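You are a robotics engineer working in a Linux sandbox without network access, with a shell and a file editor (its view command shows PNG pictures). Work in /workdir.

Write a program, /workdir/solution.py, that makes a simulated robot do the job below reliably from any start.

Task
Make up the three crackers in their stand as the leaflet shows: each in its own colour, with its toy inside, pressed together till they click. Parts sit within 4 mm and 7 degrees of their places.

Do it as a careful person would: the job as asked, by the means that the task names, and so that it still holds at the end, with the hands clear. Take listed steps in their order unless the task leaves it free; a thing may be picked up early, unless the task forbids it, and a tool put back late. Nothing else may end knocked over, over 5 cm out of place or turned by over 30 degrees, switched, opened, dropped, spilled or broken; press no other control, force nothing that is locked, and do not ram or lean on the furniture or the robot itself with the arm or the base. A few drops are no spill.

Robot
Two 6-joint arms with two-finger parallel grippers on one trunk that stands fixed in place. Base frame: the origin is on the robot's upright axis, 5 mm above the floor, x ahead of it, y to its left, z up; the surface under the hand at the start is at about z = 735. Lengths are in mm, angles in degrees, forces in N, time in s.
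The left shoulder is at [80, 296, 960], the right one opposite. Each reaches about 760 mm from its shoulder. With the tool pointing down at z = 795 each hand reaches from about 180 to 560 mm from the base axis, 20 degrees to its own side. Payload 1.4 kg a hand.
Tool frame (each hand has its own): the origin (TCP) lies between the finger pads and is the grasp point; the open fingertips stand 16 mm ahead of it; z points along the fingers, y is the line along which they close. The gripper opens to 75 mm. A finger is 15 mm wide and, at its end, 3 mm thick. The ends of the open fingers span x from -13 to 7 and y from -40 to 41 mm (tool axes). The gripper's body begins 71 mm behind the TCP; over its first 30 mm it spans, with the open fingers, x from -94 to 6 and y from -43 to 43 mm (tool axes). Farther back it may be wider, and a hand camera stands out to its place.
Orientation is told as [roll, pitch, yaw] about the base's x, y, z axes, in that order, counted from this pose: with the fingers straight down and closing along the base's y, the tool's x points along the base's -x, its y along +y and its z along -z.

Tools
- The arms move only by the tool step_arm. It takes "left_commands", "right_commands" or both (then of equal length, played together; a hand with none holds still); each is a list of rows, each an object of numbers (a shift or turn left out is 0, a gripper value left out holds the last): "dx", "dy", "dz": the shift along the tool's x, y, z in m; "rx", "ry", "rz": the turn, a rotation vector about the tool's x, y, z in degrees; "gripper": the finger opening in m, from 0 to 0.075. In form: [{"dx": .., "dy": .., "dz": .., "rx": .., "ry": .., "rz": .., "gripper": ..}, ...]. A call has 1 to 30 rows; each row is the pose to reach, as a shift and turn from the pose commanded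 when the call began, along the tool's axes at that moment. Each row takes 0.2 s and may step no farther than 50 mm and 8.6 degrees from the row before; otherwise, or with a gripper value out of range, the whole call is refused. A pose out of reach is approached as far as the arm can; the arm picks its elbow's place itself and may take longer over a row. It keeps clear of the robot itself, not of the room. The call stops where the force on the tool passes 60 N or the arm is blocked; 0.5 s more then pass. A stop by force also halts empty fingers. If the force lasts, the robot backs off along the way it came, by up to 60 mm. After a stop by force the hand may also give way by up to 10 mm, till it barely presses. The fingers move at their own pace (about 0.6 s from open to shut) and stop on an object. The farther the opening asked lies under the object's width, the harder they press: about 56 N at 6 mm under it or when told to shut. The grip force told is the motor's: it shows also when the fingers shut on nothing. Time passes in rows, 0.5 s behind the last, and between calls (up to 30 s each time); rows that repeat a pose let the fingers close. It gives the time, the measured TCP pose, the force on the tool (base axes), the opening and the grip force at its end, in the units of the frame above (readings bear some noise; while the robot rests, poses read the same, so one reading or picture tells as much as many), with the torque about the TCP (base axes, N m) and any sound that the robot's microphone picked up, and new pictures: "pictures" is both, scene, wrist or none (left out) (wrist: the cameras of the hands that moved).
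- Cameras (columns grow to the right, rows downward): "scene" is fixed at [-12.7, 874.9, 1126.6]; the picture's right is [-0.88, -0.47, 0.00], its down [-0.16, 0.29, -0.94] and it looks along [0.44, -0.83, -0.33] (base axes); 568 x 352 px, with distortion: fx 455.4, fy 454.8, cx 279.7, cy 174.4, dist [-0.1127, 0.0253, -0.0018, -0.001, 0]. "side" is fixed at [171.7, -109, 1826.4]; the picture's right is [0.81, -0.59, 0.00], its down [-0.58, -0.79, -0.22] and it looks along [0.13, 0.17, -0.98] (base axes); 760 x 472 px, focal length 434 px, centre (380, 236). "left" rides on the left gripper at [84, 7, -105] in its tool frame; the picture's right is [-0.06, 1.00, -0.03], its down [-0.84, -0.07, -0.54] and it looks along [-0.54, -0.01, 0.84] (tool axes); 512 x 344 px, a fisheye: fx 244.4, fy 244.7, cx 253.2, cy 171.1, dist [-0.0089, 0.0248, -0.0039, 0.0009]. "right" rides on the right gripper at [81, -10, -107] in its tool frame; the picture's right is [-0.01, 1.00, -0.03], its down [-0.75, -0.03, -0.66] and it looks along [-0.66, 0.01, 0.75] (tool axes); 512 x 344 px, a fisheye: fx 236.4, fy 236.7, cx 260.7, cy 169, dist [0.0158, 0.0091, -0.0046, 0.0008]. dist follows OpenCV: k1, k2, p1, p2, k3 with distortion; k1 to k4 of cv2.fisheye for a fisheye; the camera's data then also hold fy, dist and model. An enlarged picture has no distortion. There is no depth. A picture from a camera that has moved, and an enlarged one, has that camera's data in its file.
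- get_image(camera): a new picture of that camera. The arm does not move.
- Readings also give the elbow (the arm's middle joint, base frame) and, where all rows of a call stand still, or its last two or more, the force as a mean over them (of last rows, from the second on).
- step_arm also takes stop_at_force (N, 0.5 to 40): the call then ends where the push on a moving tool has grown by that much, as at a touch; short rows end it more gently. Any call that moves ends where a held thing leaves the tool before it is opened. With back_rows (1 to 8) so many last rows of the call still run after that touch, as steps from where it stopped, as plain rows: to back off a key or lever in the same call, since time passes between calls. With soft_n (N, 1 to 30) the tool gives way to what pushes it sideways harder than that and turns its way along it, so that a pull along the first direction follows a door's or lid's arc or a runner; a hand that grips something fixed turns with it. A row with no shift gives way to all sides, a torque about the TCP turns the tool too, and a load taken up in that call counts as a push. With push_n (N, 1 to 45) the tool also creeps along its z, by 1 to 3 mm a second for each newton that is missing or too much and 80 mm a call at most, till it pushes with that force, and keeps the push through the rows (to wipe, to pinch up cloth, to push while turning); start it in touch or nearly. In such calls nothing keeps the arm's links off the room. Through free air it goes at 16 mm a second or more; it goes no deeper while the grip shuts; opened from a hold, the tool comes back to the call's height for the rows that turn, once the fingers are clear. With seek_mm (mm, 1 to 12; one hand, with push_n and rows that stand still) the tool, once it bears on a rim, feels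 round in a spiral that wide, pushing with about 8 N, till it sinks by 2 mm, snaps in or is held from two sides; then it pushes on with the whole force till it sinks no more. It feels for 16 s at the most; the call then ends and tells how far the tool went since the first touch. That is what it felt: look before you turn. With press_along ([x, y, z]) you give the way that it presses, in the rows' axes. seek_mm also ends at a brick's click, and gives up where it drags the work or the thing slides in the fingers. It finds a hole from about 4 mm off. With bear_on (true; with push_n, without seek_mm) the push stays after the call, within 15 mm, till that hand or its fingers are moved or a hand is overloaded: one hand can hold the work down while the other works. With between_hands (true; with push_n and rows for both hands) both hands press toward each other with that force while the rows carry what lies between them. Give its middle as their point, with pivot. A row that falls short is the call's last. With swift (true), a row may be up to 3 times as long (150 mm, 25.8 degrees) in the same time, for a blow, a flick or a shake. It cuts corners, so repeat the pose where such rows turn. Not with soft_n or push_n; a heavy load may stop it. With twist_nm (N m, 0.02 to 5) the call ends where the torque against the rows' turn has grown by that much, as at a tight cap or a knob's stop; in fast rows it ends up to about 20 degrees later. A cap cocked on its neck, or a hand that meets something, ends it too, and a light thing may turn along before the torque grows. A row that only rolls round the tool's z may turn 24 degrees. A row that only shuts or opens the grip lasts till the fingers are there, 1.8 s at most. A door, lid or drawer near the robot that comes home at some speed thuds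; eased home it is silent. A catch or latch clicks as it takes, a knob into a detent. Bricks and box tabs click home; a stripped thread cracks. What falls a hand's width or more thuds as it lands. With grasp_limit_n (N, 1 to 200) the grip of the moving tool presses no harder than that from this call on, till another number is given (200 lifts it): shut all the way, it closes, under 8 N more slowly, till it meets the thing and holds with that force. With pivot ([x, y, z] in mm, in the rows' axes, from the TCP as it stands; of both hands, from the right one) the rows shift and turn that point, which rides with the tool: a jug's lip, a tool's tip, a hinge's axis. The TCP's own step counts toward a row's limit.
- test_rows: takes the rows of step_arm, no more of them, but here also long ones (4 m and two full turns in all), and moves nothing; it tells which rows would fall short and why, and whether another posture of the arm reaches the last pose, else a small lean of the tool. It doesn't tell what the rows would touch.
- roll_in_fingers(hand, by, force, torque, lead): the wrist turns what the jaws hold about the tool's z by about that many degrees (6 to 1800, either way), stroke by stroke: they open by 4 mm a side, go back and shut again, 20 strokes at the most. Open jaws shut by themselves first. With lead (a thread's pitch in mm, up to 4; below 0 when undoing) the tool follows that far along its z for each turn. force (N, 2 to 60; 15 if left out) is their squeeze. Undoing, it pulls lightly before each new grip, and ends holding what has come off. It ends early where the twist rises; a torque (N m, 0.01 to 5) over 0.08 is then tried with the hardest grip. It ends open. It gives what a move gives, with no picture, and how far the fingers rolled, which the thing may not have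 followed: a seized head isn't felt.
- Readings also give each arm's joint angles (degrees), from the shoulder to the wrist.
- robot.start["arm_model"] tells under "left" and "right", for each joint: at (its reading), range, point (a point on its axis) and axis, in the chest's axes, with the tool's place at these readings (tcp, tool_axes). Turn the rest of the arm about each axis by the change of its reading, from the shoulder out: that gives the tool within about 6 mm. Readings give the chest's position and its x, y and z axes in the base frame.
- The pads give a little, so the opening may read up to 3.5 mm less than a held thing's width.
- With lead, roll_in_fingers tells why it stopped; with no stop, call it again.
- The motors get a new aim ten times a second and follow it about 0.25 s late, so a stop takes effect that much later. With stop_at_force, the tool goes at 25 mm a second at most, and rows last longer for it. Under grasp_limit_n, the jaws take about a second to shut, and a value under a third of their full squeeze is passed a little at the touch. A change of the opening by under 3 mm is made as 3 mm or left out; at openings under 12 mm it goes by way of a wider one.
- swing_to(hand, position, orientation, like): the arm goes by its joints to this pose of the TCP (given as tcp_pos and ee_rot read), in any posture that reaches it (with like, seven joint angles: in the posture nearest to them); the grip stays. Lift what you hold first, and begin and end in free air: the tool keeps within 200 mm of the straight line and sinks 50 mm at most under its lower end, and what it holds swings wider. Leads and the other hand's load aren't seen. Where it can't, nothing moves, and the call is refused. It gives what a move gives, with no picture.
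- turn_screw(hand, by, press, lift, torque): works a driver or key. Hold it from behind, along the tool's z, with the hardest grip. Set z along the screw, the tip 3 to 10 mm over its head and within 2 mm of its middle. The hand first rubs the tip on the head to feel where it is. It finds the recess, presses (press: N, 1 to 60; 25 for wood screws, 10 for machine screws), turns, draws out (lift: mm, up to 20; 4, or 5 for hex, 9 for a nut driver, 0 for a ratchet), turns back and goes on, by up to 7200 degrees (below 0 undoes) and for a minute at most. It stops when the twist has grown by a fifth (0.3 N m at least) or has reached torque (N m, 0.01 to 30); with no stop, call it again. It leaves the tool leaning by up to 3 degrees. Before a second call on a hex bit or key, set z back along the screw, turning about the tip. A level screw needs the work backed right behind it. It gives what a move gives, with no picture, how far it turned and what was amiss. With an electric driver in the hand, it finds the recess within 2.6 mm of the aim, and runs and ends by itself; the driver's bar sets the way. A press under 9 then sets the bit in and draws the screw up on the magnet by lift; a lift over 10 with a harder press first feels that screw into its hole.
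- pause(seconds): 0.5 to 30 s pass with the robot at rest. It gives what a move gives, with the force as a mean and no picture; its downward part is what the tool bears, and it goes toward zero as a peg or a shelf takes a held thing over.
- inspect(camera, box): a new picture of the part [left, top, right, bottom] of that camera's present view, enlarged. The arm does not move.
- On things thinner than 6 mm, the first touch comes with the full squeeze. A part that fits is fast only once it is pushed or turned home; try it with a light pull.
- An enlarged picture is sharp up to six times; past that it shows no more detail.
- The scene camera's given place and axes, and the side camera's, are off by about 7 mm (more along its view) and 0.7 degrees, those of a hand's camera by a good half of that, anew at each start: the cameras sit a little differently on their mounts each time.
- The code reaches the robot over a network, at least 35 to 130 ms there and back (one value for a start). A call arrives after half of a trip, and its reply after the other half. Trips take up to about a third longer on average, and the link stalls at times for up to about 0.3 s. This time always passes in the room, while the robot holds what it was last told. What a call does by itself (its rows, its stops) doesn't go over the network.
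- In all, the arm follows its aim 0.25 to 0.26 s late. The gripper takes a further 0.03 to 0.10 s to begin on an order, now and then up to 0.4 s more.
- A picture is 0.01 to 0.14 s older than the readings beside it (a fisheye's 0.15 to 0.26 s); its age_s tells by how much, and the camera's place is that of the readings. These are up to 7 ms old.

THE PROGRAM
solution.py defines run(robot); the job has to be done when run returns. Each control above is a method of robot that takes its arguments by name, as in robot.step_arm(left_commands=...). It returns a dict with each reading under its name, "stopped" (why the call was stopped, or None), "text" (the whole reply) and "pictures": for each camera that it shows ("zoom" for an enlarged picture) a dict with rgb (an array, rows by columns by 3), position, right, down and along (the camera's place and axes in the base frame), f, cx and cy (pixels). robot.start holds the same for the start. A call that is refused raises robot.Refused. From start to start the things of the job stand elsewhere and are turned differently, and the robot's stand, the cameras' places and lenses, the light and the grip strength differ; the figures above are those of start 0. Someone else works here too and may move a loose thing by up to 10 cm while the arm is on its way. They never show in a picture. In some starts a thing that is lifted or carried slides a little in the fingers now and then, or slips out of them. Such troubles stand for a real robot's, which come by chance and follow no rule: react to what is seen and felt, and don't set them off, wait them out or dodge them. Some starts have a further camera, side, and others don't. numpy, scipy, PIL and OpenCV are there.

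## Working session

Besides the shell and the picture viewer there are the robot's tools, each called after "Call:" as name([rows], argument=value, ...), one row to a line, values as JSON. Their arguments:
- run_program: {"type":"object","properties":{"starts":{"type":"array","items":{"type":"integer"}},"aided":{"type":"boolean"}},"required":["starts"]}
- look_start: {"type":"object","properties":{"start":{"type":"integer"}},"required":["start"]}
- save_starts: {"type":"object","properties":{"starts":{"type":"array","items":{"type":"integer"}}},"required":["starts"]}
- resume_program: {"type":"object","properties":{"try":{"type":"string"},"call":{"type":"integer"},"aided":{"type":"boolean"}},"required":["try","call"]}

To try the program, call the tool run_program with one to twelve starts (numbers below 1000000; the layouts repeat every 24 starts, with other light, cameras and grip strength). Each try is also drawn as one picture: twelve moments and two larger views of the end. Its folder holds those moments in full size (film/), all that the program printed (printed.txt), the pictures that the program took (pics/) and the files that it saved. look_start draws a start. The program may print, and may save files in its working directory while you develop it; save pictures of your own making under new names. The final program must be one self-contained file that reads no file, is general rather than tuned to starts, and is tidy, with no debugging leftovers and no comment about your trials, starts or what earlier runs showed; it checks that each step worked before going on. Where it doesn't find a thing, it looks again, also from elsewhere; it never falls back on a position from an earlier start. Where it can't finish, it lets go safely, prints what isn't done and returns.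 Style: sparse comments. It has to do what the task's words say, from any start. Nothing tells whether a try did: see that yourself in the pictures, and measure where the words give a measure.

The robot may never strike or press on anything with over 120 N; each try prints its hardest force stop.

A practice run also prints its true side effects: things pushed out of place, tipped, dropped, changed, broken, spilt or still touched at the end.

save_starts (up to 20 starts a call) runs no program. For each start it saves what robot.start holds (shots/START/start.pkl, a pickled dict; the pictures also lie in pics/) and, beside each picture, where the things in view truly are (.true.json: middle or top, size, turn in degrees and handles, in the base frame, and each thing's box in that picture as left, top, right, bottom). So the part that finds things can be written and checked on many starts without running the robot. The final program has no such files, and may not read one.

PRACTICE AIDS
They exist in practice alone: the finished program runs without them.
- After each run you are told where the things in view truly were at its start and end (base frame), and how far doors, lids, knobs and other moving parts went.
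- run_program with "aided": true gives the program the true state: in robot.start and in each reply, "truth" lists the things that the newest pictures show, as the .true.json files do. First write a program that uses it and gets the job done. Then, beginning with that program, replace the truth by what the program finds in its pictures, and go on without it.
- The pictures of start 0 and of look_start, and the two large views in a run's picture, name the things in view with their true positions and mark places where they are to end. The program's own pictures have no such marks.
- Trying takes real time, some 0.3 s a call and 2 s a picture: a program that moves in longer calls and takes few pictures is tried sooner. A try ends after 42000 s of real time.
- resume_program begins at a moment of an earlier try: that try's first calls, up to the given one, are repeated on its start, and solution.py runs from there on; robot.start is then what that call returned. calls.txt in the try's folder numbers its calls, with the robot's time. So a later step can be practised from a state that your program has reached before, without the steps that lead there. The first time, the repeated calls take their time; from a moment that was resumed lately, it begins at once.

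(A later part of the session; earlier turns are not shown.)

View /workdir/view/m.png

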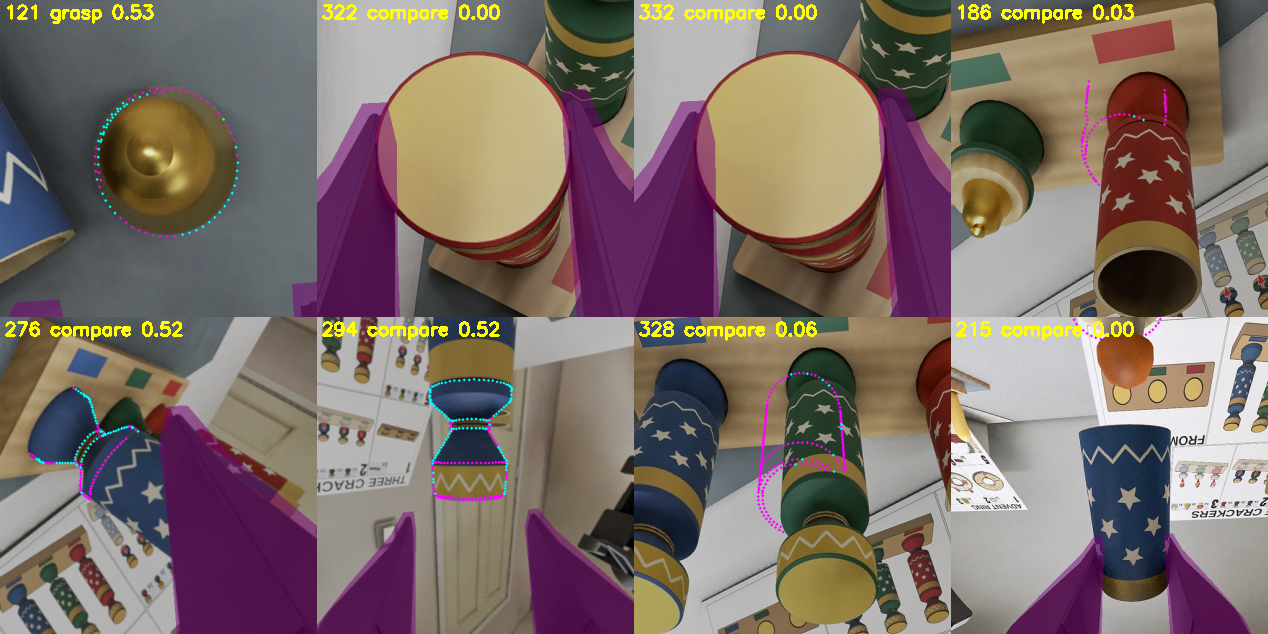

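```bash
cd /workdir && wc -l src/*.py && cat mk.sh res.sh && cat src/p1_geom.py
```

```text
  415 src/p1_geom.py
  168 src/p2_fit.py
  221 src/p3_arm.py
  129 src/p4_calib.py
  173 src/p5_room.py
  195 src/p6_find.py
  133 src/p7_plan.py
  492 src/p8_job.py
 1926 total
#!/bin/bash
cd /workdir; cat src/p*.py $@ > solution.py; python -m py_compile solution.py && rm -rf __pycache__
#!/bin/bash
# res.sh RUN STATE [extra files]: dev solution that goes on from a saved state
cd /workdir; run=$1; n=$2; shift 2
python - $run $n <<'P' > /tmp/resume.py
import sys,base64,re
run,n=sys.argv[1],int(sys.argv[2]);b=base64.b64encode(open(f'runs/{run}/state{n:02d}.pkl','rb').read())
call=re.search(rf'\[(\d+) \d+s\] STEP state{n}\n',open(f'runs/{run}/log.txt').read()).group(1);print('call',call,file=sys.stderr)
print(f'''
import base64
_S['calls']={call}
def _init(s,robot):
    d=pickle.loads(base64.b64decode({b}));s.robot=robot;s.arms=[]
    for v in d['arms']:
        a=Arm.__new__(Arm);a.__dict__.update(v);a.robot=robot;a.lens=robot.get_image(camera=a.hand)['pictures'][a.hand];a.reply=robot.start;s.arms.append(a)
    s.room=Room(s.arms);s.room.__dict__.update(d['room']);[s.room.add(Thing(*t)) for t in d['things']];s.done=d['done']
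    s.clicked=d.get('clicked',set());s.sounds=s.arms[0].sounds=s.arms[1].sounds=set();s.click_force=d.get('click_force',12)
Job.__init__=_init;Job.first_survey=lambda s:None
''')
P
./mk.sh dev/wrap.py /tmp/resume.py $@
"""Make up three crackers in their stand: feet, toys, tubes, crowns. Millimetres, degrees, newtons."""
import contextlib
import functools
import itertools
import re

import cv2
import numpy as np
from scipy import ndimage, sparse
from scipy.linalg import block_diag
from scipy.sparse.csgraph import connected_components, dijkstra
from scipy.spatial import cKDTree
from scipy.spatial.transform import Rotation

X, Y, Z = np.eye(3)
COLOURS = ("red", "green", "blue")
TOYS = {"red": "die", "green": "bell", "blue": "toadstool"}
STAND = ("stand", "")
PARTS = list(itertools.product(("foot", "toy", "tube", "crown"), COLOURS))


# ---------------------------------------------------------------- geometry

def norm(v):
    return np.sqrt(np.einsum("...i,...i", v, v))


def unit(v):
    v = np.asarray(v, float)
    return v / np.maximum(norm(v), 1e-9)[..., None]


def turn(vector):
    vector = np.array(vector, float)
    return Rotation.from_rotvec(vector.reshape(-1, 3), degrees=True).as_matrix().reshape(vector.shape + (3,))


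def spin(axis, angle):
    return turn(np.asarray(angle, float)[..., None] * axis)


def turn_of(R):
    return Rotation.from_matrix(R).as_rotvec(degrees=True)


def apply(R, v):
    return np.einsum("...ij,...j->...i", R, v)


def inverse(R):
    return np.swapaxes(R, -1, -2)


def angle(a, b):
    return np.degrees(np.arccos(np.clip(np.sum(unit(a) * unit(b), -1), -1, 1)))


def align(a, b):
    """The shortest turn that takes direction a to b."""
    axis = np.cross(a, b)
    return spin(unit(axis if norm(axis) > 1e-9 else np.cross(a, [.6, .8, 0])), angle(a, b))


def ring(degrees):
    a = np.radians(degrees)
    return np.stack([np.cos(a), np.sin(a), np.zeros_like(a)], -1)


def heading(v):
    return np.degrees(np.arctan2(v[..., 1], v[..., 0]))


def lattice(*axes):
    return np.stack(np.meshgrid(*axes, indexing="ij"), -1).reshape(-1, len(axes)).astype(float)


# ---------------------------------------------------------------- arm kinematics

SIDE = {"left": -1, "right": 1}
DOWN = np.diag([-1., 1, -1])
TOOL = np.array([44, 0, 166.3])
LOWEST = np.array([-148, -88, 2, -88, -88, -118.])
HIGHEST = np.array([148, 118, 175, 88, 88, 118.])


def shoulder(hand):
    return np.array([60, -300 * SIDE[hand], 960.])


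def chain(hand, q):
    """Tool axes, tool point, and a point on and the axis of each joint."""
    q = np.asarray(q, float)
    swing = spin(Z, q[..., 0])
    pitch = np.cumsum(q[..., 1:4] - [0, 90, 90], -1)
    upper, fore, palm = (swing @ spin(Y, pitch[..., i]) for i in range(3))
    root = shoulder(hand) + swing @ [20, 0, 0]
    elbow = root + upper @ [0, 0, 264]
    wrist = elbow + fore @ [245, 0, 60]
    knuckle = wrist + palm @ [0, 0, -74]
    bent = palm @ DOWN @ spin(X, q[..., 4])
    R = bent @ spin(Z, q[..., 5])
    across = swing[..., 1]
    return (R, knuckle + R @ TOOL,
            np.stack([root * 0 + shoulder(hand), root, elbow, wrist, knuckle, knuckle], -2),
            np.stack([swing[..., 2], across, across, across, bent[..., 0], R[..., 2]], -2))


def joints_for(hand, R, p):
    """Joint angles for tool poses; NaN where the arm is too short."""
    v = p - R @ TOOL - shoulder(hand)
    M = inverse(spin(Z, heading(v))) @ R
    pitch = np.arctan2(M[..., 0, 2], M[..., 2, 2]) % (2 * np.pi)
    out = norm(v[..., :2]) - 20 - 74 * np.sin(pitch)
    up = v[..., 2] - 74 * np.cos(pitch)
    fore = np.hypot(245, 60)
    cosine = (out ** 2 + up ** 2 - 264 ** 2 - fore ** 2) / (2 * 264 * fore)
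    bend = np.arccos(np.where(abs(cosine) < 1, cosine, np.nan))
    lift = np.arctan2(out, up) - np.arctan2(fore * np.sin(bend), 264 + fore * cosine)
    elbow = bend + np.arctan2(60, 245)
    return np.degrees(np.stack([np.radians(heading(v)), lift, elbow, pitch - lift - elbow,
                                -np.arcsin(np.clip(M[..., 1, 2], -1, 1)),
                                np.arctan2(M[..., 1, 0], M[..., 1, 1])], -1))


# ---------------------------------------------------------------- shapes, at nominal size

class Shape:
    """A solid about its middle, z up as assembled: distance(), paint() and the curves() that can show as edges."""
    DEPTHS = np.r_[-88:-4:1.5, -4:4:.33, 4:60:2].astype(np.float32)
    BEARINGS = unit(lattice(*[np.linspace(-1, 1, 6)] * 3))

    def aspects(self):
        """Surface points, their paints, and how squarely each is seen from each of the bearings."""
        points, normals = self.skin(100)
        paints = self.paint(points)
        paths = (points + normals)[:, None] + self.BEARINGS[:, None, None] * np.arange(2, 70, 3)[:, None]
        squareness = np.maximum(self.BEARINGS @ normals.T - .15, 0) * (self.distance(paths).min(2) > 0)
        keep = ~np.isin(paints, (SHADED, CARD))
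        return points[keep], paints[keep], squareness[:, keep]

    def outline(self, eye):
        """Visible edge points, the direction across each edge, and the paint behind and ahead of it."""
        points, tangents = self.curves(eye)
        rays = unit(points - eye)
        before = points[:, None] + rays[:, None] * self.DEPTHS[self.DEPTHS < -.5, None]
        seen = self.distance(before).min(1) > -.12
        points, rays, across = points[seen], rays[seen], unit(np.cross(rays, tangents))[seen]
        paints = []
        for step in (-.5, .5):
            path = (points + step * across)[:, None] + rays[:, None] * self.DEPTHS[:, None]
            inside = self.distance(path) < 0
            paints.append(np.where(inside.any(1), self.paint(path[np.arange(len(path)), inside.argmax(1)]), AIR))
        keep = paints[0] != paints[1]
        return points[keep], across[keep], paints[0][keep], paints[1][keep]


class Turned(Shape):
    """Rows of (radius, height, paint up to the next row), counter-clockwise round the section."""
    CELL = .2

    def __init__(self, rows):
        self.profile = np.array([row[:2] for row in rows], float)
        self.paints = np.array([row[2] for row in rows[:-1]])
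        self.radius, self.height = self.profile.max(0)
        self.profile[:, 1] -= self.height / 2
        self.reach = np.hypot(self.radius, self.height / 2)
        self.corner = np.array([0, -self.height / 2 - 6])
        axes = np.arange(0, self.radius + 6, self.CELL), np.arange(self.corner[1], -self.corner[1], self.CELL)
        cells, size = lattice(*axes), [len(a) for a in axes]
        start, step = self.profile[:-1], np.diff(self.profile, axis=0)
        offset = cells[:, None] - start
        gaps = norm(offset - np.clip((offset * step).sum(2) / norm(step) ** 2, 0, 1)[..., None] * step)
        share = (offset[..., 1] + 1e-6) / np.where(step[:, 1], step[:, 1], 1e-12)
        inside = ((share >= 0) & (share < 1) & (offset[..., 0] < share * step[:, 0])).sum(1) % 2
        self.field = (gaps.min(1) * (1 - 2 * inside)).reshape(size).astype(np.float32)
        self.nearest = self.paints[gaps.argmin(1)].reshape(size)
        self.normals = unit(step[:, ::-1] * [1, -1])

    def extent(self, way):
        return (self.profile @ [norm(way[:2]), way[2]]).max()

    def cells(self, points):
        wanted = np.stack([norm(points[..., :2]), points[..., 2] - self.corner[1]], -1) / self.CELL
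        cells = np.clip(wanted, 0, np.array(self.field.shape) - 1)
        return np.moveaxis(cells, -1, 0), norm(wanted - cells) * self.CELL

    def distance(self, points):
        cells, beyond = self.cells(points)
        return ndimage.map_coordinates(self.field, cells, order=1) + beyond

    def paint(self, points):
        return self.nearest[tuple(np.round(self.cells(points)[0]).astype(int))]

    def curves(self, eye):
        points, tangents = [], []
        for r, z in self.profile:
            out = ring(np.linspace(0, 360, int(r * 60 / self.radius), endpoint=False))
            points.append(out * r + Z * z)
            tangents.append(np.cross(Z, out))
        for a, b, (nr, nz) in zip(self.profile, self.profile[1:], self.normals):
            cosine = (nr * a[0] + nz * (a[1] - eye[2])) / (nr * norm(eye[:2]) + 1e-9)
            count = int(norm(b - a) * 12 / self.radius) + 1
            section = a + (b - a) * (np.arange(count)[:, None] + .5) / count
            for sign in (-1, 1) if abs(cosine) < 1 else ():
                basis = np.array([ring(heading(eye) + sign * np.degrees(np.arccos(cosine))), Z])
                points.append(section @ basis)
                tangents.append(np.tile(unit((b - a) @ basis), (count, 1)))
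        return np.vstack(points), np.vstack(tangents)

    def skin(self, count):
        """Evenly spread surface points and their normals."""
        share = (np.arange(20)[:, None] + .5) / 20
        section = (self.profile[:-1, None] * (1 - share) + self.profile[1:, None] * share).reshape(-1, 2)
        area = np.cumsum(2 * np.pi * section[:, 0] * np.repeat(norm(np.diff(self.profile, axis=0)), 20) / 20)
        pick = np.searchsorted(area, (np.arange(count) + .5) / count * area[-1])
        out, normals = ring(np.arange(count) * 137.508), self.normals[pick // 20]
        return out * section[pick, :1] + Z * section[pick, 1:], out * normals[:, :1] + Z * normals[:, 1:]


def box_distance(points, half):
    d = abs(points) - half
    return norm(np.maximum(d, 0)) + np.minimum(d.max(-1), 0)


class Block(Shape):
    """A box with rounded edges."""

    def __init__(self, size, rounding, colour):
        self.half, self.rounding, self.colour = np.array(size) / 2, rounding, colour
        self.radius, self.height, self.reach = self.half[1], size[2], norm(self.half)

    def extent(self, way):
        return (self.half - self.rounding) @ abs(way) + self.rounding

    def distance(self, points):
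        return box_distance(points, self.half - self.rounding) - self.rounding

    def paint(self, points):
        return np.full(len(points), self.colour)

    def curves(self, eye):
        core, points, tangents = self.half - self.rounding, [], []
        for k, signs in itertools.product(range(3), lattice([0], [-1, 1], [-1, 1])):
            axis, signs = np.eye(3)[k], np.roll(signs, k)
            count = int(8 + core[k] / 4)
            to_eye = (eye - core * signs) * (1 - axis)
            for side in (-1, 1):
                normal = unit(side * np.cross(axis, to_eye) + self.rounding * unit(to_eye))
                if (normal * signs >= 0).all():
                    points.append(core * signs + normal * self.rounding + np.linspace(-core * axis, core * axis, count))
                    tangents.append(np.tile(axis, (count, 1)))
        return np.vstack(points), np.vstack(tangents)

    def skin(self, count):
        areas = 4 * self.half.prod() / self.half
        points, normals = [], []
        for k, sign in itertools.product(range(3), (-1, 1)):
            n = int(count * areas[k] / areas.sum() / 2) + 1
            i = np.arange(n) + .5
            points.append(np.roll(np.c_[np.full(n, sign), i / n * 1.9 - .95, i * .618 % 1 * 1.9 - .95], k, 1) * self.half)
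            normals.append(np.tile(np.eye(3)[k] * sign, (n, 1)))
        return np.vstack(points), np.vstack(normals)


class Die(Block):
    PIP = 2

    def __init__(self):
        super().__init__((20.8,) * 3, 2, IVORY)
        four = lattice([-1, 1], [-1, 1]).tolist()
        faces = ((Z, X, Y, four + [(0, 0)]), (-Z, X, Y, [(-1, -1), (1, 1)]), (X, Y, Z, four + [(-1, 0), (1, 0)]),
                 (-X, Y, Z, [(0, 0)]), (Y, X, Z, four), (-Y, X, Z, [(-1, 1), (0, 0), (1, -1)]))
        pips = [(out * self.half + 5.05 * (i * a + j * b), a, b, out) for out, a, b, spots in faces for i, j in spots]
        self.pips, self.pip_axes = np.array(pips)[:, 0], np.array(pips)[:, 1:]

    def paint(self, points):
        return np.where(norm(points[:, None] - self.pips).min(1) < self.PIP, DARK, IVORY)

    def curves(self, eye):
        (points, tangents), facing = super().curves(eye), (self.pip_axes[:, 2] * unit(eye - self.pips)).sum(1) > .3
        out, along = (ring(np.arange(0, 360, 60) + quarter) @ self.pip_axes[facing] for quarter in (0, 90))
        return np.vstack([points, *(self.pips[facing, None] + self.PIP * out)]), np.vstack([tangents, *along])

    def skin(self, count):
        points, normals = super().skin(count)
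        return np.vstack([points, self.pips]), np.vstack([normals, self.pip_axes[:, 2]])


class Stand(Block):
    PITCH, SOCKET_Y, SOCKET_RADIUS, SOCKET_DEPTH = 88, 6, 23.7, 12
    LABEL_Y, LABEL = -32, np.array([20, 6.5])

    def __init__(self):
        super().__init__((260, 84, 20), 0, WOOD)

    def local(self, points):
        slot = np.clip(np.round(points[..., 0] / self.PITCH), -1, 1)
        return slot.astype(int), points - slot[..., None] * self.PITCH * X

    def distance(self, points):
        local = self.local(points)[1]
        socket = np.minimum(self.SOCKET_RADIUS - norm(local[..., :2] - [0, self.SOCKET_Y]),
                            local[..., 2] - self.half[2] + self.SOCKET_DEPTH)
        return np.maximum(super().distance(points), socket)

    def paint(self, points):
        slot, local = self.local(points)
        label = (abs(local[:, :2] - [0, self.LABEL_Y]) < self.LABEL).all(1)
        return np.where(points[:, 2] < self.half[2] - .4, SHADED, np.where(label, GREEN + slot, WOOD))

    def curves(self, eye):
        slots, out = np.array([-1, 0, 1]) * self.PITCH, ring(np.arange(0, 360, 7.5))
        points = [out * self.SOCKET_RADIUS + [x, self.SOCKET_Y, 0] for x in slots]
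        tangents = [np.cross(Z, out)] * 3
        for middle, half, trim in [(0 * X, self.half[:2], 2)] + [([x, self.LABEL_Y, 0], self.LABEL, 1) for x in slots]:
            corners = np.c_[np.array([[-1, -1], [1, -1], [1, 1], [-1, 1], [-1, -1]]) * half, np.zeros(5)] + middle
            for a, b in zip(corners, corners[1:]):
                points.append(np.linspace(a, b, int(norm(b - a) / 2 / trim))[trim:-trim])
                tangents.append(np.tile(unit(b - a), (len(points[-1]), 1)))
        return np.vstack(points) + Z * self.half, np.vstack(tangents)

    def skin(self, count):
        labels = lattice([-self.PITCH, 0, self.PITCH], [self.LABEL_Y], [0])[:, None] + lattice([-12, 0, 12], [-3, 3], [0])
        top = lattice(np.linspace(-.97, .97, count // 8), np.linspace(-.92, .92, 4), [0]) * self.half
        points = np.vstack([top, *labels]) + Z * self.half
        return points, np.tile(Z, (len(points), 1))


RED, GREEN, BLUE, GOLD, WOOD, SHADED, BRASS, ORANGE, CARD, IVORY, DARK, AIR = range(12)
BOLD = RED, GREEN, BLUE, BRASS, ORANGE


@functools.cache
def shape_of(kind, colour):
    if kind == "stand":
        return Stand()
    c = COLOURS.index(colour)
    if kind == "foot":
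        return Turned([(0, 0, c), (21.1, 0, c), (22.5, 1.2, c), (22.5, 19.6, c), (10.5, 37, SHADED), (11.7, 39.1, SHADED),
                       (10.4, 41.3, c), (22.4, 51.1, c), (22.4, 56.2, c), (20.2, 56.2, WOOD), (20.2, 63, WOOD),
                       (18.7, 66, WOOD), (0, 66)])
    if kind == "crown":
        return Turned([(0, 0, WOOD), (18.7, 0, WOOD), (20.2, 3, WOOD), (20.2, 9.8, c), (22.4, 9.8, c), (22.4, 14.9, c),
                       (10.4, 24.7, SHADED), (11.7, 26.9, SHADED), (10.5, 29, c), (22.5, 46.4, GOLD), (22.5, 64.6, c),
                       (21.1, 66, GOLD), (0, 66)])
    if kind == "tube":
        return Turned([(20.4, 0, CARD), (22.5, 0, c), (22.5, 70.8, GOLD), (22.5, 85, CARD), (20.4, 85, SHADED), (20.4, 0)])
    if TOYS[colour] == "die":
        return Die()
    if TOYS[colour] == "bell":
        return Turned([(0, 0, BRASS), (12.4, 0, BRASS), (11.6, 1.7, BRASS), (9.7, 6.7, BRASS), (9, 15.7, BRASS),
                       (6.3, 20.3, BRASS), (2.4, 21.8, BRASS), (3.5, 25.8, BRASS), (0, 28)])
    return Turned([(0, 0, IVORY), (9, 0, IVORY), (9.5, 3.6, IVORY), (7.1, 13.4, ORANGE), (12.5, 14, ORANGE),
                   (12.5, 17.7, ORANGE), (9.1, 23.9, ORANGE), (0, 27.5)])


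class Thing:
    """A shape, its size against the nominal one, and its pose."""

    def __init__(self, kind, colour="", size=1., R=None, p=None):
        self.kind, self.colour, self.shape, self.size, self.R, self.p = kind, colour, shape_of(kind, colour), size, R, p
        self.key, self.support, self.merit = (kind, colour), 0., 0.

    def __str__(self):
        return TOYS[self.colour] if self.kind == "toy" else f"{self.colour} {self.kind}".strip()

    def at(self, R, p):
        return Thing(self.kind, self.colour, self.size, R, np.array(p, float))

    @property
    def axis(self):
        return self.R[:, 2]

    @property
    def radius(self):
        return self.shape.radius * self.size

    @property
    def height(self):
        return self.shape.height * self.size

    @property
    def reach(self):
        return self.shape.reach * self.size

    @property
    def surface(self):
        return self.world(self.shape.aspects[0])

    @property
    def stature(self):
        """The height of the middle above the lowest point."""
        return self.shape.extent(-self.R[2]) * self.size

    @property
    def lying(self):
        """The tilt at which it rests on its side."""
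        return {"toadstool": 76, "bell": 100}.get(str(self), 90)

    def world(self, points):
        return self.p + np.asarray(points) @ self.R.T * self.size

    def local(self, points):
        return (points - self.p) @ self.R / self.size

    def distance(self, points):
        return self.shape.distance(self.local(points)) * self.size

    def bulk(self, points):
        """The distance to the thing, taking a tube as solid."""
        if self.kind != "tube":
            return self.distance(points)
        local = self.local(points) * self.size
        return box_distance(np.stack([norm(local[..., :2]), local[..., 2]], -1), np.array([self.radius, self.height / 2]))
```

```bash
cd /workdir && cat src/p8_job.py | head -420
```

```text
# ---------------------------------------------------------------- the job

# postures of the left arm; the right one mirrors them
SURVEY = np.array([[26, 23, 81, 82, 33, -77], [-23, 0, 83, 84, -17, -64], [-42, 3, 123, 77, -31, 28], [-17, 31, 76, 83, -27, 64],
                   [-16, -11, 86, 83, -4, 32], [3, -18, 129, 47, 30, 67], [41, 21, 68, 77, 26, 73]], float)
PARK = np.array([55, -15, 100, 70, 0, 0.])
SQUEEZE = {"foot": 22, "toy": 14, "tube": 15, "crown": 22}
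IN_HAND = (8, 1, 8, 1, 12, 1)
AT_REST = (12, 12, 1.5, 4, 4, 20)
SPANS = (10, 5, 2.5, 1.5)
HARDEST_PUSH = 48


def mirrored(arm, q):
    return q * np.where([1, 0, 0, 0, 1, 1], -SIDE[arm.hand], 1)


def twist_between(a, b):
    """The least turn that sets thing a like thing b."""
    return b.R @ a.R.T if isinstance(a.shape, Block) else align(a.axis, b.axis)


def underside(thing):
    return thing.p - thing.axis * thing.height / 2


def top_of(thing):
    return thing.p + thing.axis * thing.height / 2


def offset(thing, goal):
    """How far the thing's underside is beside and above its place, and its tilt."""
    shift = underside(thing) - underside(goal)
    return norm(shift[:2]), shift[2], angle(thing.axis, goal.axis)


def seated(thing, goal):
    beside, above, tilt = offset(thing, goal)
    return beside < 3 and abs(above) < 3 and tilt < 6


def engaged(thing, goal):
    """Whether a push fit is far enough in to stand by itself."""
    beside, above, tilt = offset(thing, goal)
    return thing.kind in PUSH_FITS and beside < 5 and abs(above) < 5.5 and tilt < 12


class Job:
    def __init__(self, robot):
        self.robot, self.sounds, self.done, self.clicked, self.click_force = robot, set(), set(), set(), 12
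        self.arms = [Arm(robot, hand, self.sounds) for hand in SIDE]
        self.room = Room(self.arms)

    # ---- moving about

    def travel(self, arm, joints, opening=None):
        arm.follow(self.room.route(arm, joints, opening or arm.gap), opening=opening, pace=.6 if arm.held else 1)

    def park(self, *arms):
        for arm in sorted(arms, key=lambda arm: self.room.gap(arm, arm.joints, arm.gap)):
            if abs(arm.joints - mirrored(arm, PARK)).max() > 10:
                self.travel(arm, mirrored(arm, PARK), None if arm.held else 75)

    def partner(self, arm):
        return self.arms[arm is self.arms[0]]

    def back_off(self, arm):
        """Draw the open hand away along the clearest of a few lines."""
        (R, p), shares = arm.pose, np.linspace(.15, 1, 6)[:, None]
        ways = unit(np.array([-R[:, 2], Z - 2 * R[:, 2], Z - R[:, 2], Z, Z - R[:, 0], Z + R[:, 0]])) * BACK_OFF
        joints = arm.solve(R, p + shares * ways[:, None])
        gaps = np.where(arm.leeway(joints) > 0, self.room.gap(arm, np.nan_to_num(joints), arm.gap), -99)
        best = (np.minimum(gaps, 3).sum(1) - np.arange(len(ways))).argmax()
        reachable = joints[best][np.logical_and.accumulate(gaps[best] > -99)]
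        if len(reachable):
            arm.follow(reachable)

    # ---- looking

    def first_survey(self):
        room, photos = self.room, []
        for arm in self.arms:
            arm.take_up()
        for shift in np.array([[0] * 6, [6, -4, -3, -5, 0, 12], [-5, -6, 0, -8, 0, -12]]):
            for q, arm in itertools.product(SURVEY + shift, self.arms):
                arm.follow(mirrored(arm, q), opening=75)
                photos.append(arm.photo())
            with contextlib.suppress(Trouble):
                points = calibrate(self.arms, photos)
                room.leaflets = find_leaflets(points, room.floor)
                find(room, [STAND], photos)
            if STAND in room.things:
                break
        else:
            raise Trouble("the stand is nowhere to be seen")
        stand = room.things[STAND]
        room.size, room.floor = stand.size, stand.p[2] - stand.height / 2
        room.mat, room.leaflets = find_mat(room, photos), find_leaflets(points, room.floor)
        self.search(photos)

    def survey(self, thorough):
        """Look over the whole table again, from further places if thorough, and find what is no longer where it was."""
        room, photos = self.room, []
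        for arm in self.arms:
            postures = list(mirrored(arm, SURVEY))
            for x, y in lattice([280, 560], [80, 330, 580]) if thorough else ():
                place = np.array([x, -SIDE[arm.hand] * y, room.floor + 20])
                with contextlib.suppress(Trouble):
                    postures.append(room.viewpoint(arm, [Thing("toy", "red", 1, np.eye(3), place)], 80))
            for q in postures:
                with contextlib.suppress(Trouble):
                    if room.gap(arm, q, 75) > 25:
                        self.travel(arm, q, 75)
                        photos.append(arm.photo())
            self.park(arm)
        for known in [thing for key, thing in room.things.items() if key not in self.done]:
            seen = room.add(judge(known, photos, room.others(known)))
            if seen.merit < .15 or norm(seen.p - known.p) > 6:
                del room.things[known.key]
        for key in self.done:
            room.things.pop(key, None)
        if STAND not in room.things:
            find(room, [STAND], photos)
        if STAND not in room.things:
            raise Trouble("the stand is nowhere to be seen")
        for key in PARTS:
            if key in self.done:
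                room.add(seat(room, *key))
        for key in PARTS:
            if key in self.done or key not in room.things:
                self.recheck(key, photos)
        self.search(photos, 7 if thorough else 4)

    def recheck(self, key, photos):
        """Look for a part at its seat. It stays done only if it still sits right."""
        room, seen = self.room, None
        room.things.pop(key, None)
        if key[0] == "foot" or base_key(*key) in self.done:
            goal = seat(room, *key)
            if key[0] == "toy" and key in self.done and self.covered(goal, photos):
                seen = goal
            else:
                seen = judge(goal, photos, room.others(goal))
                if seen.merit < .25 or not seated(seen, goal):
                    seen = self.examine(goal) if key in self.done or seen.merit > .1 else None
        if not (seen and seated(room.add(seen), goal)):
            self.done.discard(key)

    def covered(self, toy, photos):
        tube = seat(self.room, "tube", toy.colour)
        return judge(tube, photos, self.room.others(tube)).merit > .15

    def search(self, photos, count=4):
        """Find the missing parts, and whatever else lies about."""
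        room = self.room
        find(room, [key for key in PARTS if key not in room.things and key[0] != "toy"], photos, count)
        for colour in COLOURS:
            if ("toy", colour) not in room.things:
                self.find_toy(Thing("toy", colour, room.size), photos, count)
        self.park(*self.arms)
        room.clutter = find_clutter(room, photos)

    def find_toy(self, toy, photos, count):
        """Toys are too small to tell from afar: take a close look at the likeliest places."""
        room, visited = self.room, []
        for guess in sorted(candidates(room, toy, photos, count), key=lambda t: -t.merit * room.nearness(t.p)):
            if guess.merit > .1 and len(visited) < count - 2 and all(norm(guess.p - p) > 25 for p in visited):
                visited.append(guess.p)
                if seen := self.examine(guess):
                    room.add(seen)
                    return

    def examine(self, guess):
        """The thing's pose from close-ups of two sides, or None if it is not there."""
        room, photos, others = self.room, [], self.room.others(guess)
        for arm in sorted(self.arms, key=lambda a: norm(guess.p - shoulder(a.hand))):
            with contextlib.suppress(Trouble):
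                while len(photos) < 2:
                    self.park(self.partner(arm))
                    self.travel(arm, room.viewpoint(arm, [guess], 35 + 15 * len(photos), [p.p for p in photos]), 75)
                    photos.append(arm.close_up([guess], 18))
        guesses = [guess] + (guesses_at(room, guess, guess.p, photos) if guess.kind == "toy" and photos else [])
        seen = ranked(judge(trial, photos, others) for trial in guesses)[0]
        return seen if seen.support > (.62 if guess.kind == "toy" else .45) else None

    def compare(self, thing, photos):
        """Measure a part against the one that it goes on; each photo tells the two ways across its line of sight.
        Gives the part with its tilt corrected and its place relative to it."""
        room, goal = self.room, seat(self.room, *thing.key)
        base, others = room.things[base_key(*thing.key)], room.others(thing)
        weights, values = [np.diag([.01, .01, .03])], [[underside(goal) - underside(thing), thing.axis, 0 * Z]]
        for photo in photos:
            top = fit(thing, [photo], others, SPANS, (4, 4, 4, 2, 2, 2))
            under = fit(base, [photo], [t for t in others if t is not base] + [top], SPANS, (4, 4, 3, .3, .3, .7))
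            if min(top.support, under.support) > .42:
                ray = unit(goal.p - photo.p)
                weights.append((np.eye(3) - .98 * np.outer(ray, ray)) * top.support * under.support)
                place = under.world(base.local(underside(goal)))
                values.append([place - underside(top), top.axis, place - underside(goal)])
        if len(weights) == 1:
            raise Trouble(f"the {thing} and the {base} do not show together")
        way, axis, shift = np.linalg.solve(sum(weights), (weights @ inverse(np.array(values))).sum(0)).T
        room.add(base.at(base.R, base.p + shift * [.6, .6, 0]))
        goal.p = goal.p - underside(goal) + underside(thing) + way
        return thing.at(align(thing.axis, axis) @ thing.R, underside(thing) + unit(axis) * thing.height / 2), goal

    def joint_photos(self, arm, watcher, thing):
        goal = seat(self.room, *thing.key)
        under = goal.at(goal.R, goal.p - 12 * Z) if thing.kind == "foot" else self.room.things[base_key(*thing.key)]
        photos = [hand.close_up([thing, under], 25 if thing.kind == "foot" else 10) for hand in (arm, watcher) if hand]
        if watcher:
            photos[1].balls = placed(hand_balls(arm, arm.gap), *arm.pose)
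        return photos

    def sight(self, arm, watcher):
        """Where the held part has to go, as this arm reckons."""
        photos = self.joint_photos(arm, watcher, arm.load)
        load, goal = self.compare(self.feel(arm, photos[0]), photos)
        arm.hold(load)
        return goal

    def feel(self, arm, photo):
        """Measure where the held part sits in the fingers."""
        load, (R, p), things = arm.load, arm.pose, self.room.things.values()
        if arm.gap < 5:
            raise Trouble(f"the {load} is no longer in the fingers")
        best = fit(load, [photo], things, (12, 6, 3, 1.5), IN_HAND, R)
        for slide, tilt in lattice([0, 14], [0, -20, 20, -45, 45])[1:]:
            if best.support < .55:
                twist = spin(R[:, 1], tilt)
                trial = load.at(twist @ load.R, p + twist @ (load.p - p) - Z * slide * load.radius / 22)
                best = max(best, fit(trial, [photo], things, (12, 6, 3, 1.5), IN_HAND, R), key=lambda t: t.support + .05 * (t is best))
        if best.support < .3:
            raise Trouble(f"the {load} does not show in the fingers")
        arm.hold(best)
        return best

    # ---- handling

    def grasp(self, plan):
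        """Close the fingers on the thing. False if a last look shows that the plan no longer fits it."""
        room, arm, thing = self.room, plan.arm, plan.thing
        self.travel(arm, arm.solve(plan.R, plan.p - BACK_OFF * plan.R[:, 2]), plan.opening)
        seen = fit(thing, [arm.close_up([thing])], room.others(thing), SPANS, AT_REST)
        if seen.support < .5:
            del room.things[thing.key]
            raise Trouble(f"the {thing} is not where it was")
        twist = twist_between(thing, room.add(seen))
        if norm(seen.p - thing.p) > 7 or norm(turn_of(twist)) > 12:
            return False
        R, p = twist @ plan.R, seen.p + twist @ (plan.p - thing.p)
        if arm.leeway(arm.solve(R, p)) < 2 or thing.kind == "toy" and str(thing) != "die":
            R = plan.R
        arm.settle(R, p - 40 * R[:, 2], 1.5)
        arm.settle(R, p, 1, tries=4)
        arm.fingers(0, grasp_limit_n=SQUEEZE[thing.kind])
        if not 1.1 * thing.radius < arm.gap < 2 * thing.radius + 4:
            arm.fingers(plan.opening)
            raise Trouble(f"the fingers missed the {thing}")
        arm.hold(room.things.pop(thing.key))
        arm.held.p[1] = 0
        self.clicked.discard(thing.key)
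        self.sounds.discard("click")
        return True

    def lift(self, arm, height=40):
        R, p = arm.pose
        arm.line(R, p + Z * height)
        self.feel(arm, arm.close_up([arm.load]))

    def grip_options(self, arm, goal, rise=40):
        return Options(self.room, arm, goal, arm.held.R.T[None], -(arm.held.p @ arm.held.R)[None], rise=rise, least=-2)

    def lower(self, arm, goal, height, tolerance=None, tries=6):
        """Bring the held part to this height over its goal: within the tolerance, or else in one slow move."""
        R = twist_between(arm.load, goal) @ arm.pose[0]
        p = goal.p + Z * height - R @ arm.held.p
        if tolerance:
            arm.settle(R, p, tolerance, arm.held.p - R[2] * goal.stature, tries)
        else:
            arm.ease(R, p)

    def release(self, arm, thing, opening):
        arm.fingers(opening)
        arm.held = None
        self.room.add(thing)
        self.back_off(arm)

    def set_down(self, arm, rest=None):
        """Put the held thing on the mat: on this rest if the grip allows, else on any."""
        options = self.grip_options(arm, rest) if rest else None
        if not options or options.cost[0] > 40:
            poses = rests(self.room, arm.load, False) + rests(self.room, arm.load, True)
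            options = min((self.grip_options(arm, pose) for pose in poses), default=None,
                          key=lambda o: o.cost[0] + angle(o.thing.axis, Z) / 10)
        if not options or np.isinf(options.cost[0]):
            raise Trouble(f"there is no place to set the {arm.held} down")
        rest = options.thing
        self.travel(arm, arm.solve(options.R[0], options.p[0] + 40 * Z))
        self.feel(arm, arm.close_up([arm.load]))
        for height in 30, 5:
            self.lower(arm, rest, height, 1.5, 3)
        self.lower(arm, rest, -1.5)
        self.release(arm, arm.load, options.opening[0])

    def post_watcher(self, arm, goal, R, p, rise):
        """Bring the other hand's camera to see the joint from the side while the arm works at this tool pose."""
        watcher, joints = self.partner(arm), arm.solve(R, p + [Z * rise, 0 * Z, -BACK_OFF * R[:, 2]])
        body = np.vstack(np.concatenate([placed(OTHER_HAND, *arm.forward(joints)), arm_balls(arm, joints)], 1))
        hand = np.vstack([placed(hand_balls(arm, arm.gap), R, p), arm_balls(arm, joints[1])])
        joint = goal.at(goal.R, goal.p if goal.kind == "foot" else underside(goal))
        joint.key = base_key(*goal.key)
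        try:
            self.travel(watcher, self.room.viewpoint(watcher, [joint], 25, [arm.camera(joints[1])[1]], hand, body), 75)
            return watcher
        except Trouble:
            self.park(watcher)

    def place(self, arm):
        """Carry the held part to its seat and put it in."""
        room, kind, key = self.room, arm.held.kind, arm.held.key
        options = self.grip_options(arm, seat(room, *key), HOVER[kind])
        if options.cost[0] > 40:
            room.detours[key] += 1
            return self.set_down(arm)
        R, p = options.R[0], options.p[0]
        watcher = self.post_watcher(arm, options.thing, R, p, HOVER[kind])
        self.travel(arm, arm.solve(R, p + Z * HOVER[kind]))
        goal = self.sight(arm, watcher)
        if kind == "tube" and not room.mishaps[key]:
            self.check_toy(arm, watcher)
        self.lower(arm, goal, HOVER[kind] - 10, 1.5)
        goal = self.insert(arm, watcher, goal)
        self.release(arm, goal, options.opening[0])
        self.check(arm, watcher, goal, kind not in PUSH_FITS)

    def check_toy(self, arm, watcher):
        """See that the toy still stands there before its tube hides it."""
        toy = self.room.things["toy", arm.held.colour]
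        seen = fit(toy, self.joint_photos(arm, watcher, toy), self.room.others(toy) + [arm.load], (8, 4, 2), noise=.4)
        if seen.support < .35:
            self.room.mishaps[arm.held.key] += 1
            raise Trouble(f"the {toy} does not show on its foot")

    def insert(self, arm, watcher, goal):
        """Line the held part up and ease it down, anew whenever it lands on the rim."""
        depth, rest = DEPTH[goal.kind] * goal.size, 1 if goal.kind in PUSH_FITS else -.6
        for _ in range(7):
            self.lower(arm, goal, depth + 7, 1)
            goal = self.sight(arm, watcher)
            self.lower(arm, goal, depth + 2, .4, 10)
            for nudge in range(3):
                self.lower(arm, goal, rest - nudge)
                goal = self.sight(arm, watcher)
                beside, above, _ = offset(arm.load, goal)
                if "click" in self.sounds and engaged(arm.load, goal):
                    return goal
                if (above > depth - 4.5) if depth else (beside > 1.8):
                    break
                if above < rest + 1.8 or nudge == 2:
                    return goal
        raise Trouble(f"the {goal} does not go in")

    def tamp(self, thing):
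        """Press a part home with the fingertips on its top."""
        room, goal, leans = self.room, seat(self.room, *thing.key), np.arange(-45, 46, 5)
        grip_R, tips = spin(Y, leans) @ DOWN, [1.5, 0, 16] - np.clip(leans / 3, -3, 3)[:, None] * X
        choices = [Options(room, arm, thing, grip_R, Z * thing.height / 2 - apply(grip_R, tips), rise=30, push=36) for arm in self.arms]
        plan = Plan(choices, choices, room.rng.random(len(leans)) * 3 * room.mishaps[thing.key])
        if np.isinf(plan.cost):
            raise Trouble(f"neither hand can press the {thing}")
        arm, R, tip = plan.arm, plan.R, (top_of(thing) - plan.p) @ plan.R
        watcher = self.post_watcher(arm, goal, R, plan.p, 30)
        self.travel(arm, arm.solve(R, plan.p + 30 * Z), 2 * thing.radius - 5.5 if thing.kind == "tube" else 18)
        for height in 12, 1.5:
            thing = fit(thing, [arm.close_up([thing])], room.others(thing), SPANS, AT_REST)
            if thing.support < .45:
                raise Trouble(f"the {thing} is not where it was")
            arm.settle(R, top_of(thing) + Z * height - R @ tip, .5 + height / 20, tip, 10)
        force = self.press_home(arm, thing, offset(room.things[thing.key], goal)[1])
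        self.back_off(arm)
        self.check(arm, watcher, goal, force > self.click_force if thing.key in self.clicked else room.mishaps[thing.key] > 3)

    def press_home(self, arm, thing, way):
        """Push down in steps to a little over the force that clicks, unless the hand goes too far. Gives the force reached."""
        (R, p), force = arm.pose, 0
        while force < HARDEST_PUSH and (thing.key not in self.clicked or force < self.click_force + 4):
            force += 3
            arm.press(R, p, top_of(thing), force)
            self.note_sounds(thing, force)
            moved = arm.pose[1] - p
            if norm(moved[:2]) > 7 or -moved[2] > way + 5 + force / 7:
                break
        for share in .7, .4, .15, 0:
            arm.press(R, p, top_of(thing), force * share)
        arm.ease(R, p + 6 * Z)
        return force

    def note_sounds(self, thing, force=0):
        """A click is this part going home. A pop may be any joint opening, which pressing the crowns shuts again."""
        if "click" in self.sounds:
            self.clicked.add(thing.key)
            self.click_force = min(max(self.click_force, force), HARDEST_PUSH - 4)
        if "pop" in self.sounds:
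            self.done -= {("crown", colour) for colour in COLOURS}
        self.sounds.clear()

    def check(self, arm, watcher, thing, finished):
        """Count a part as done if nothing is left to do to it and it shows in its place."""
        seen, goal = self.compare(thing, self.joint_photos(arm, watcher, thing))
        self.room.add(seen.at(seen.R, seen.p - goal.p + seat(self.room, *thing.key).p))
        if finished and seated(seen, goal):
            self.done.add(thing.key)
        else:
            self.room.mishaps[thing.key] += 1
        self.note_sounds(thing)

    # ---- the order of work
```

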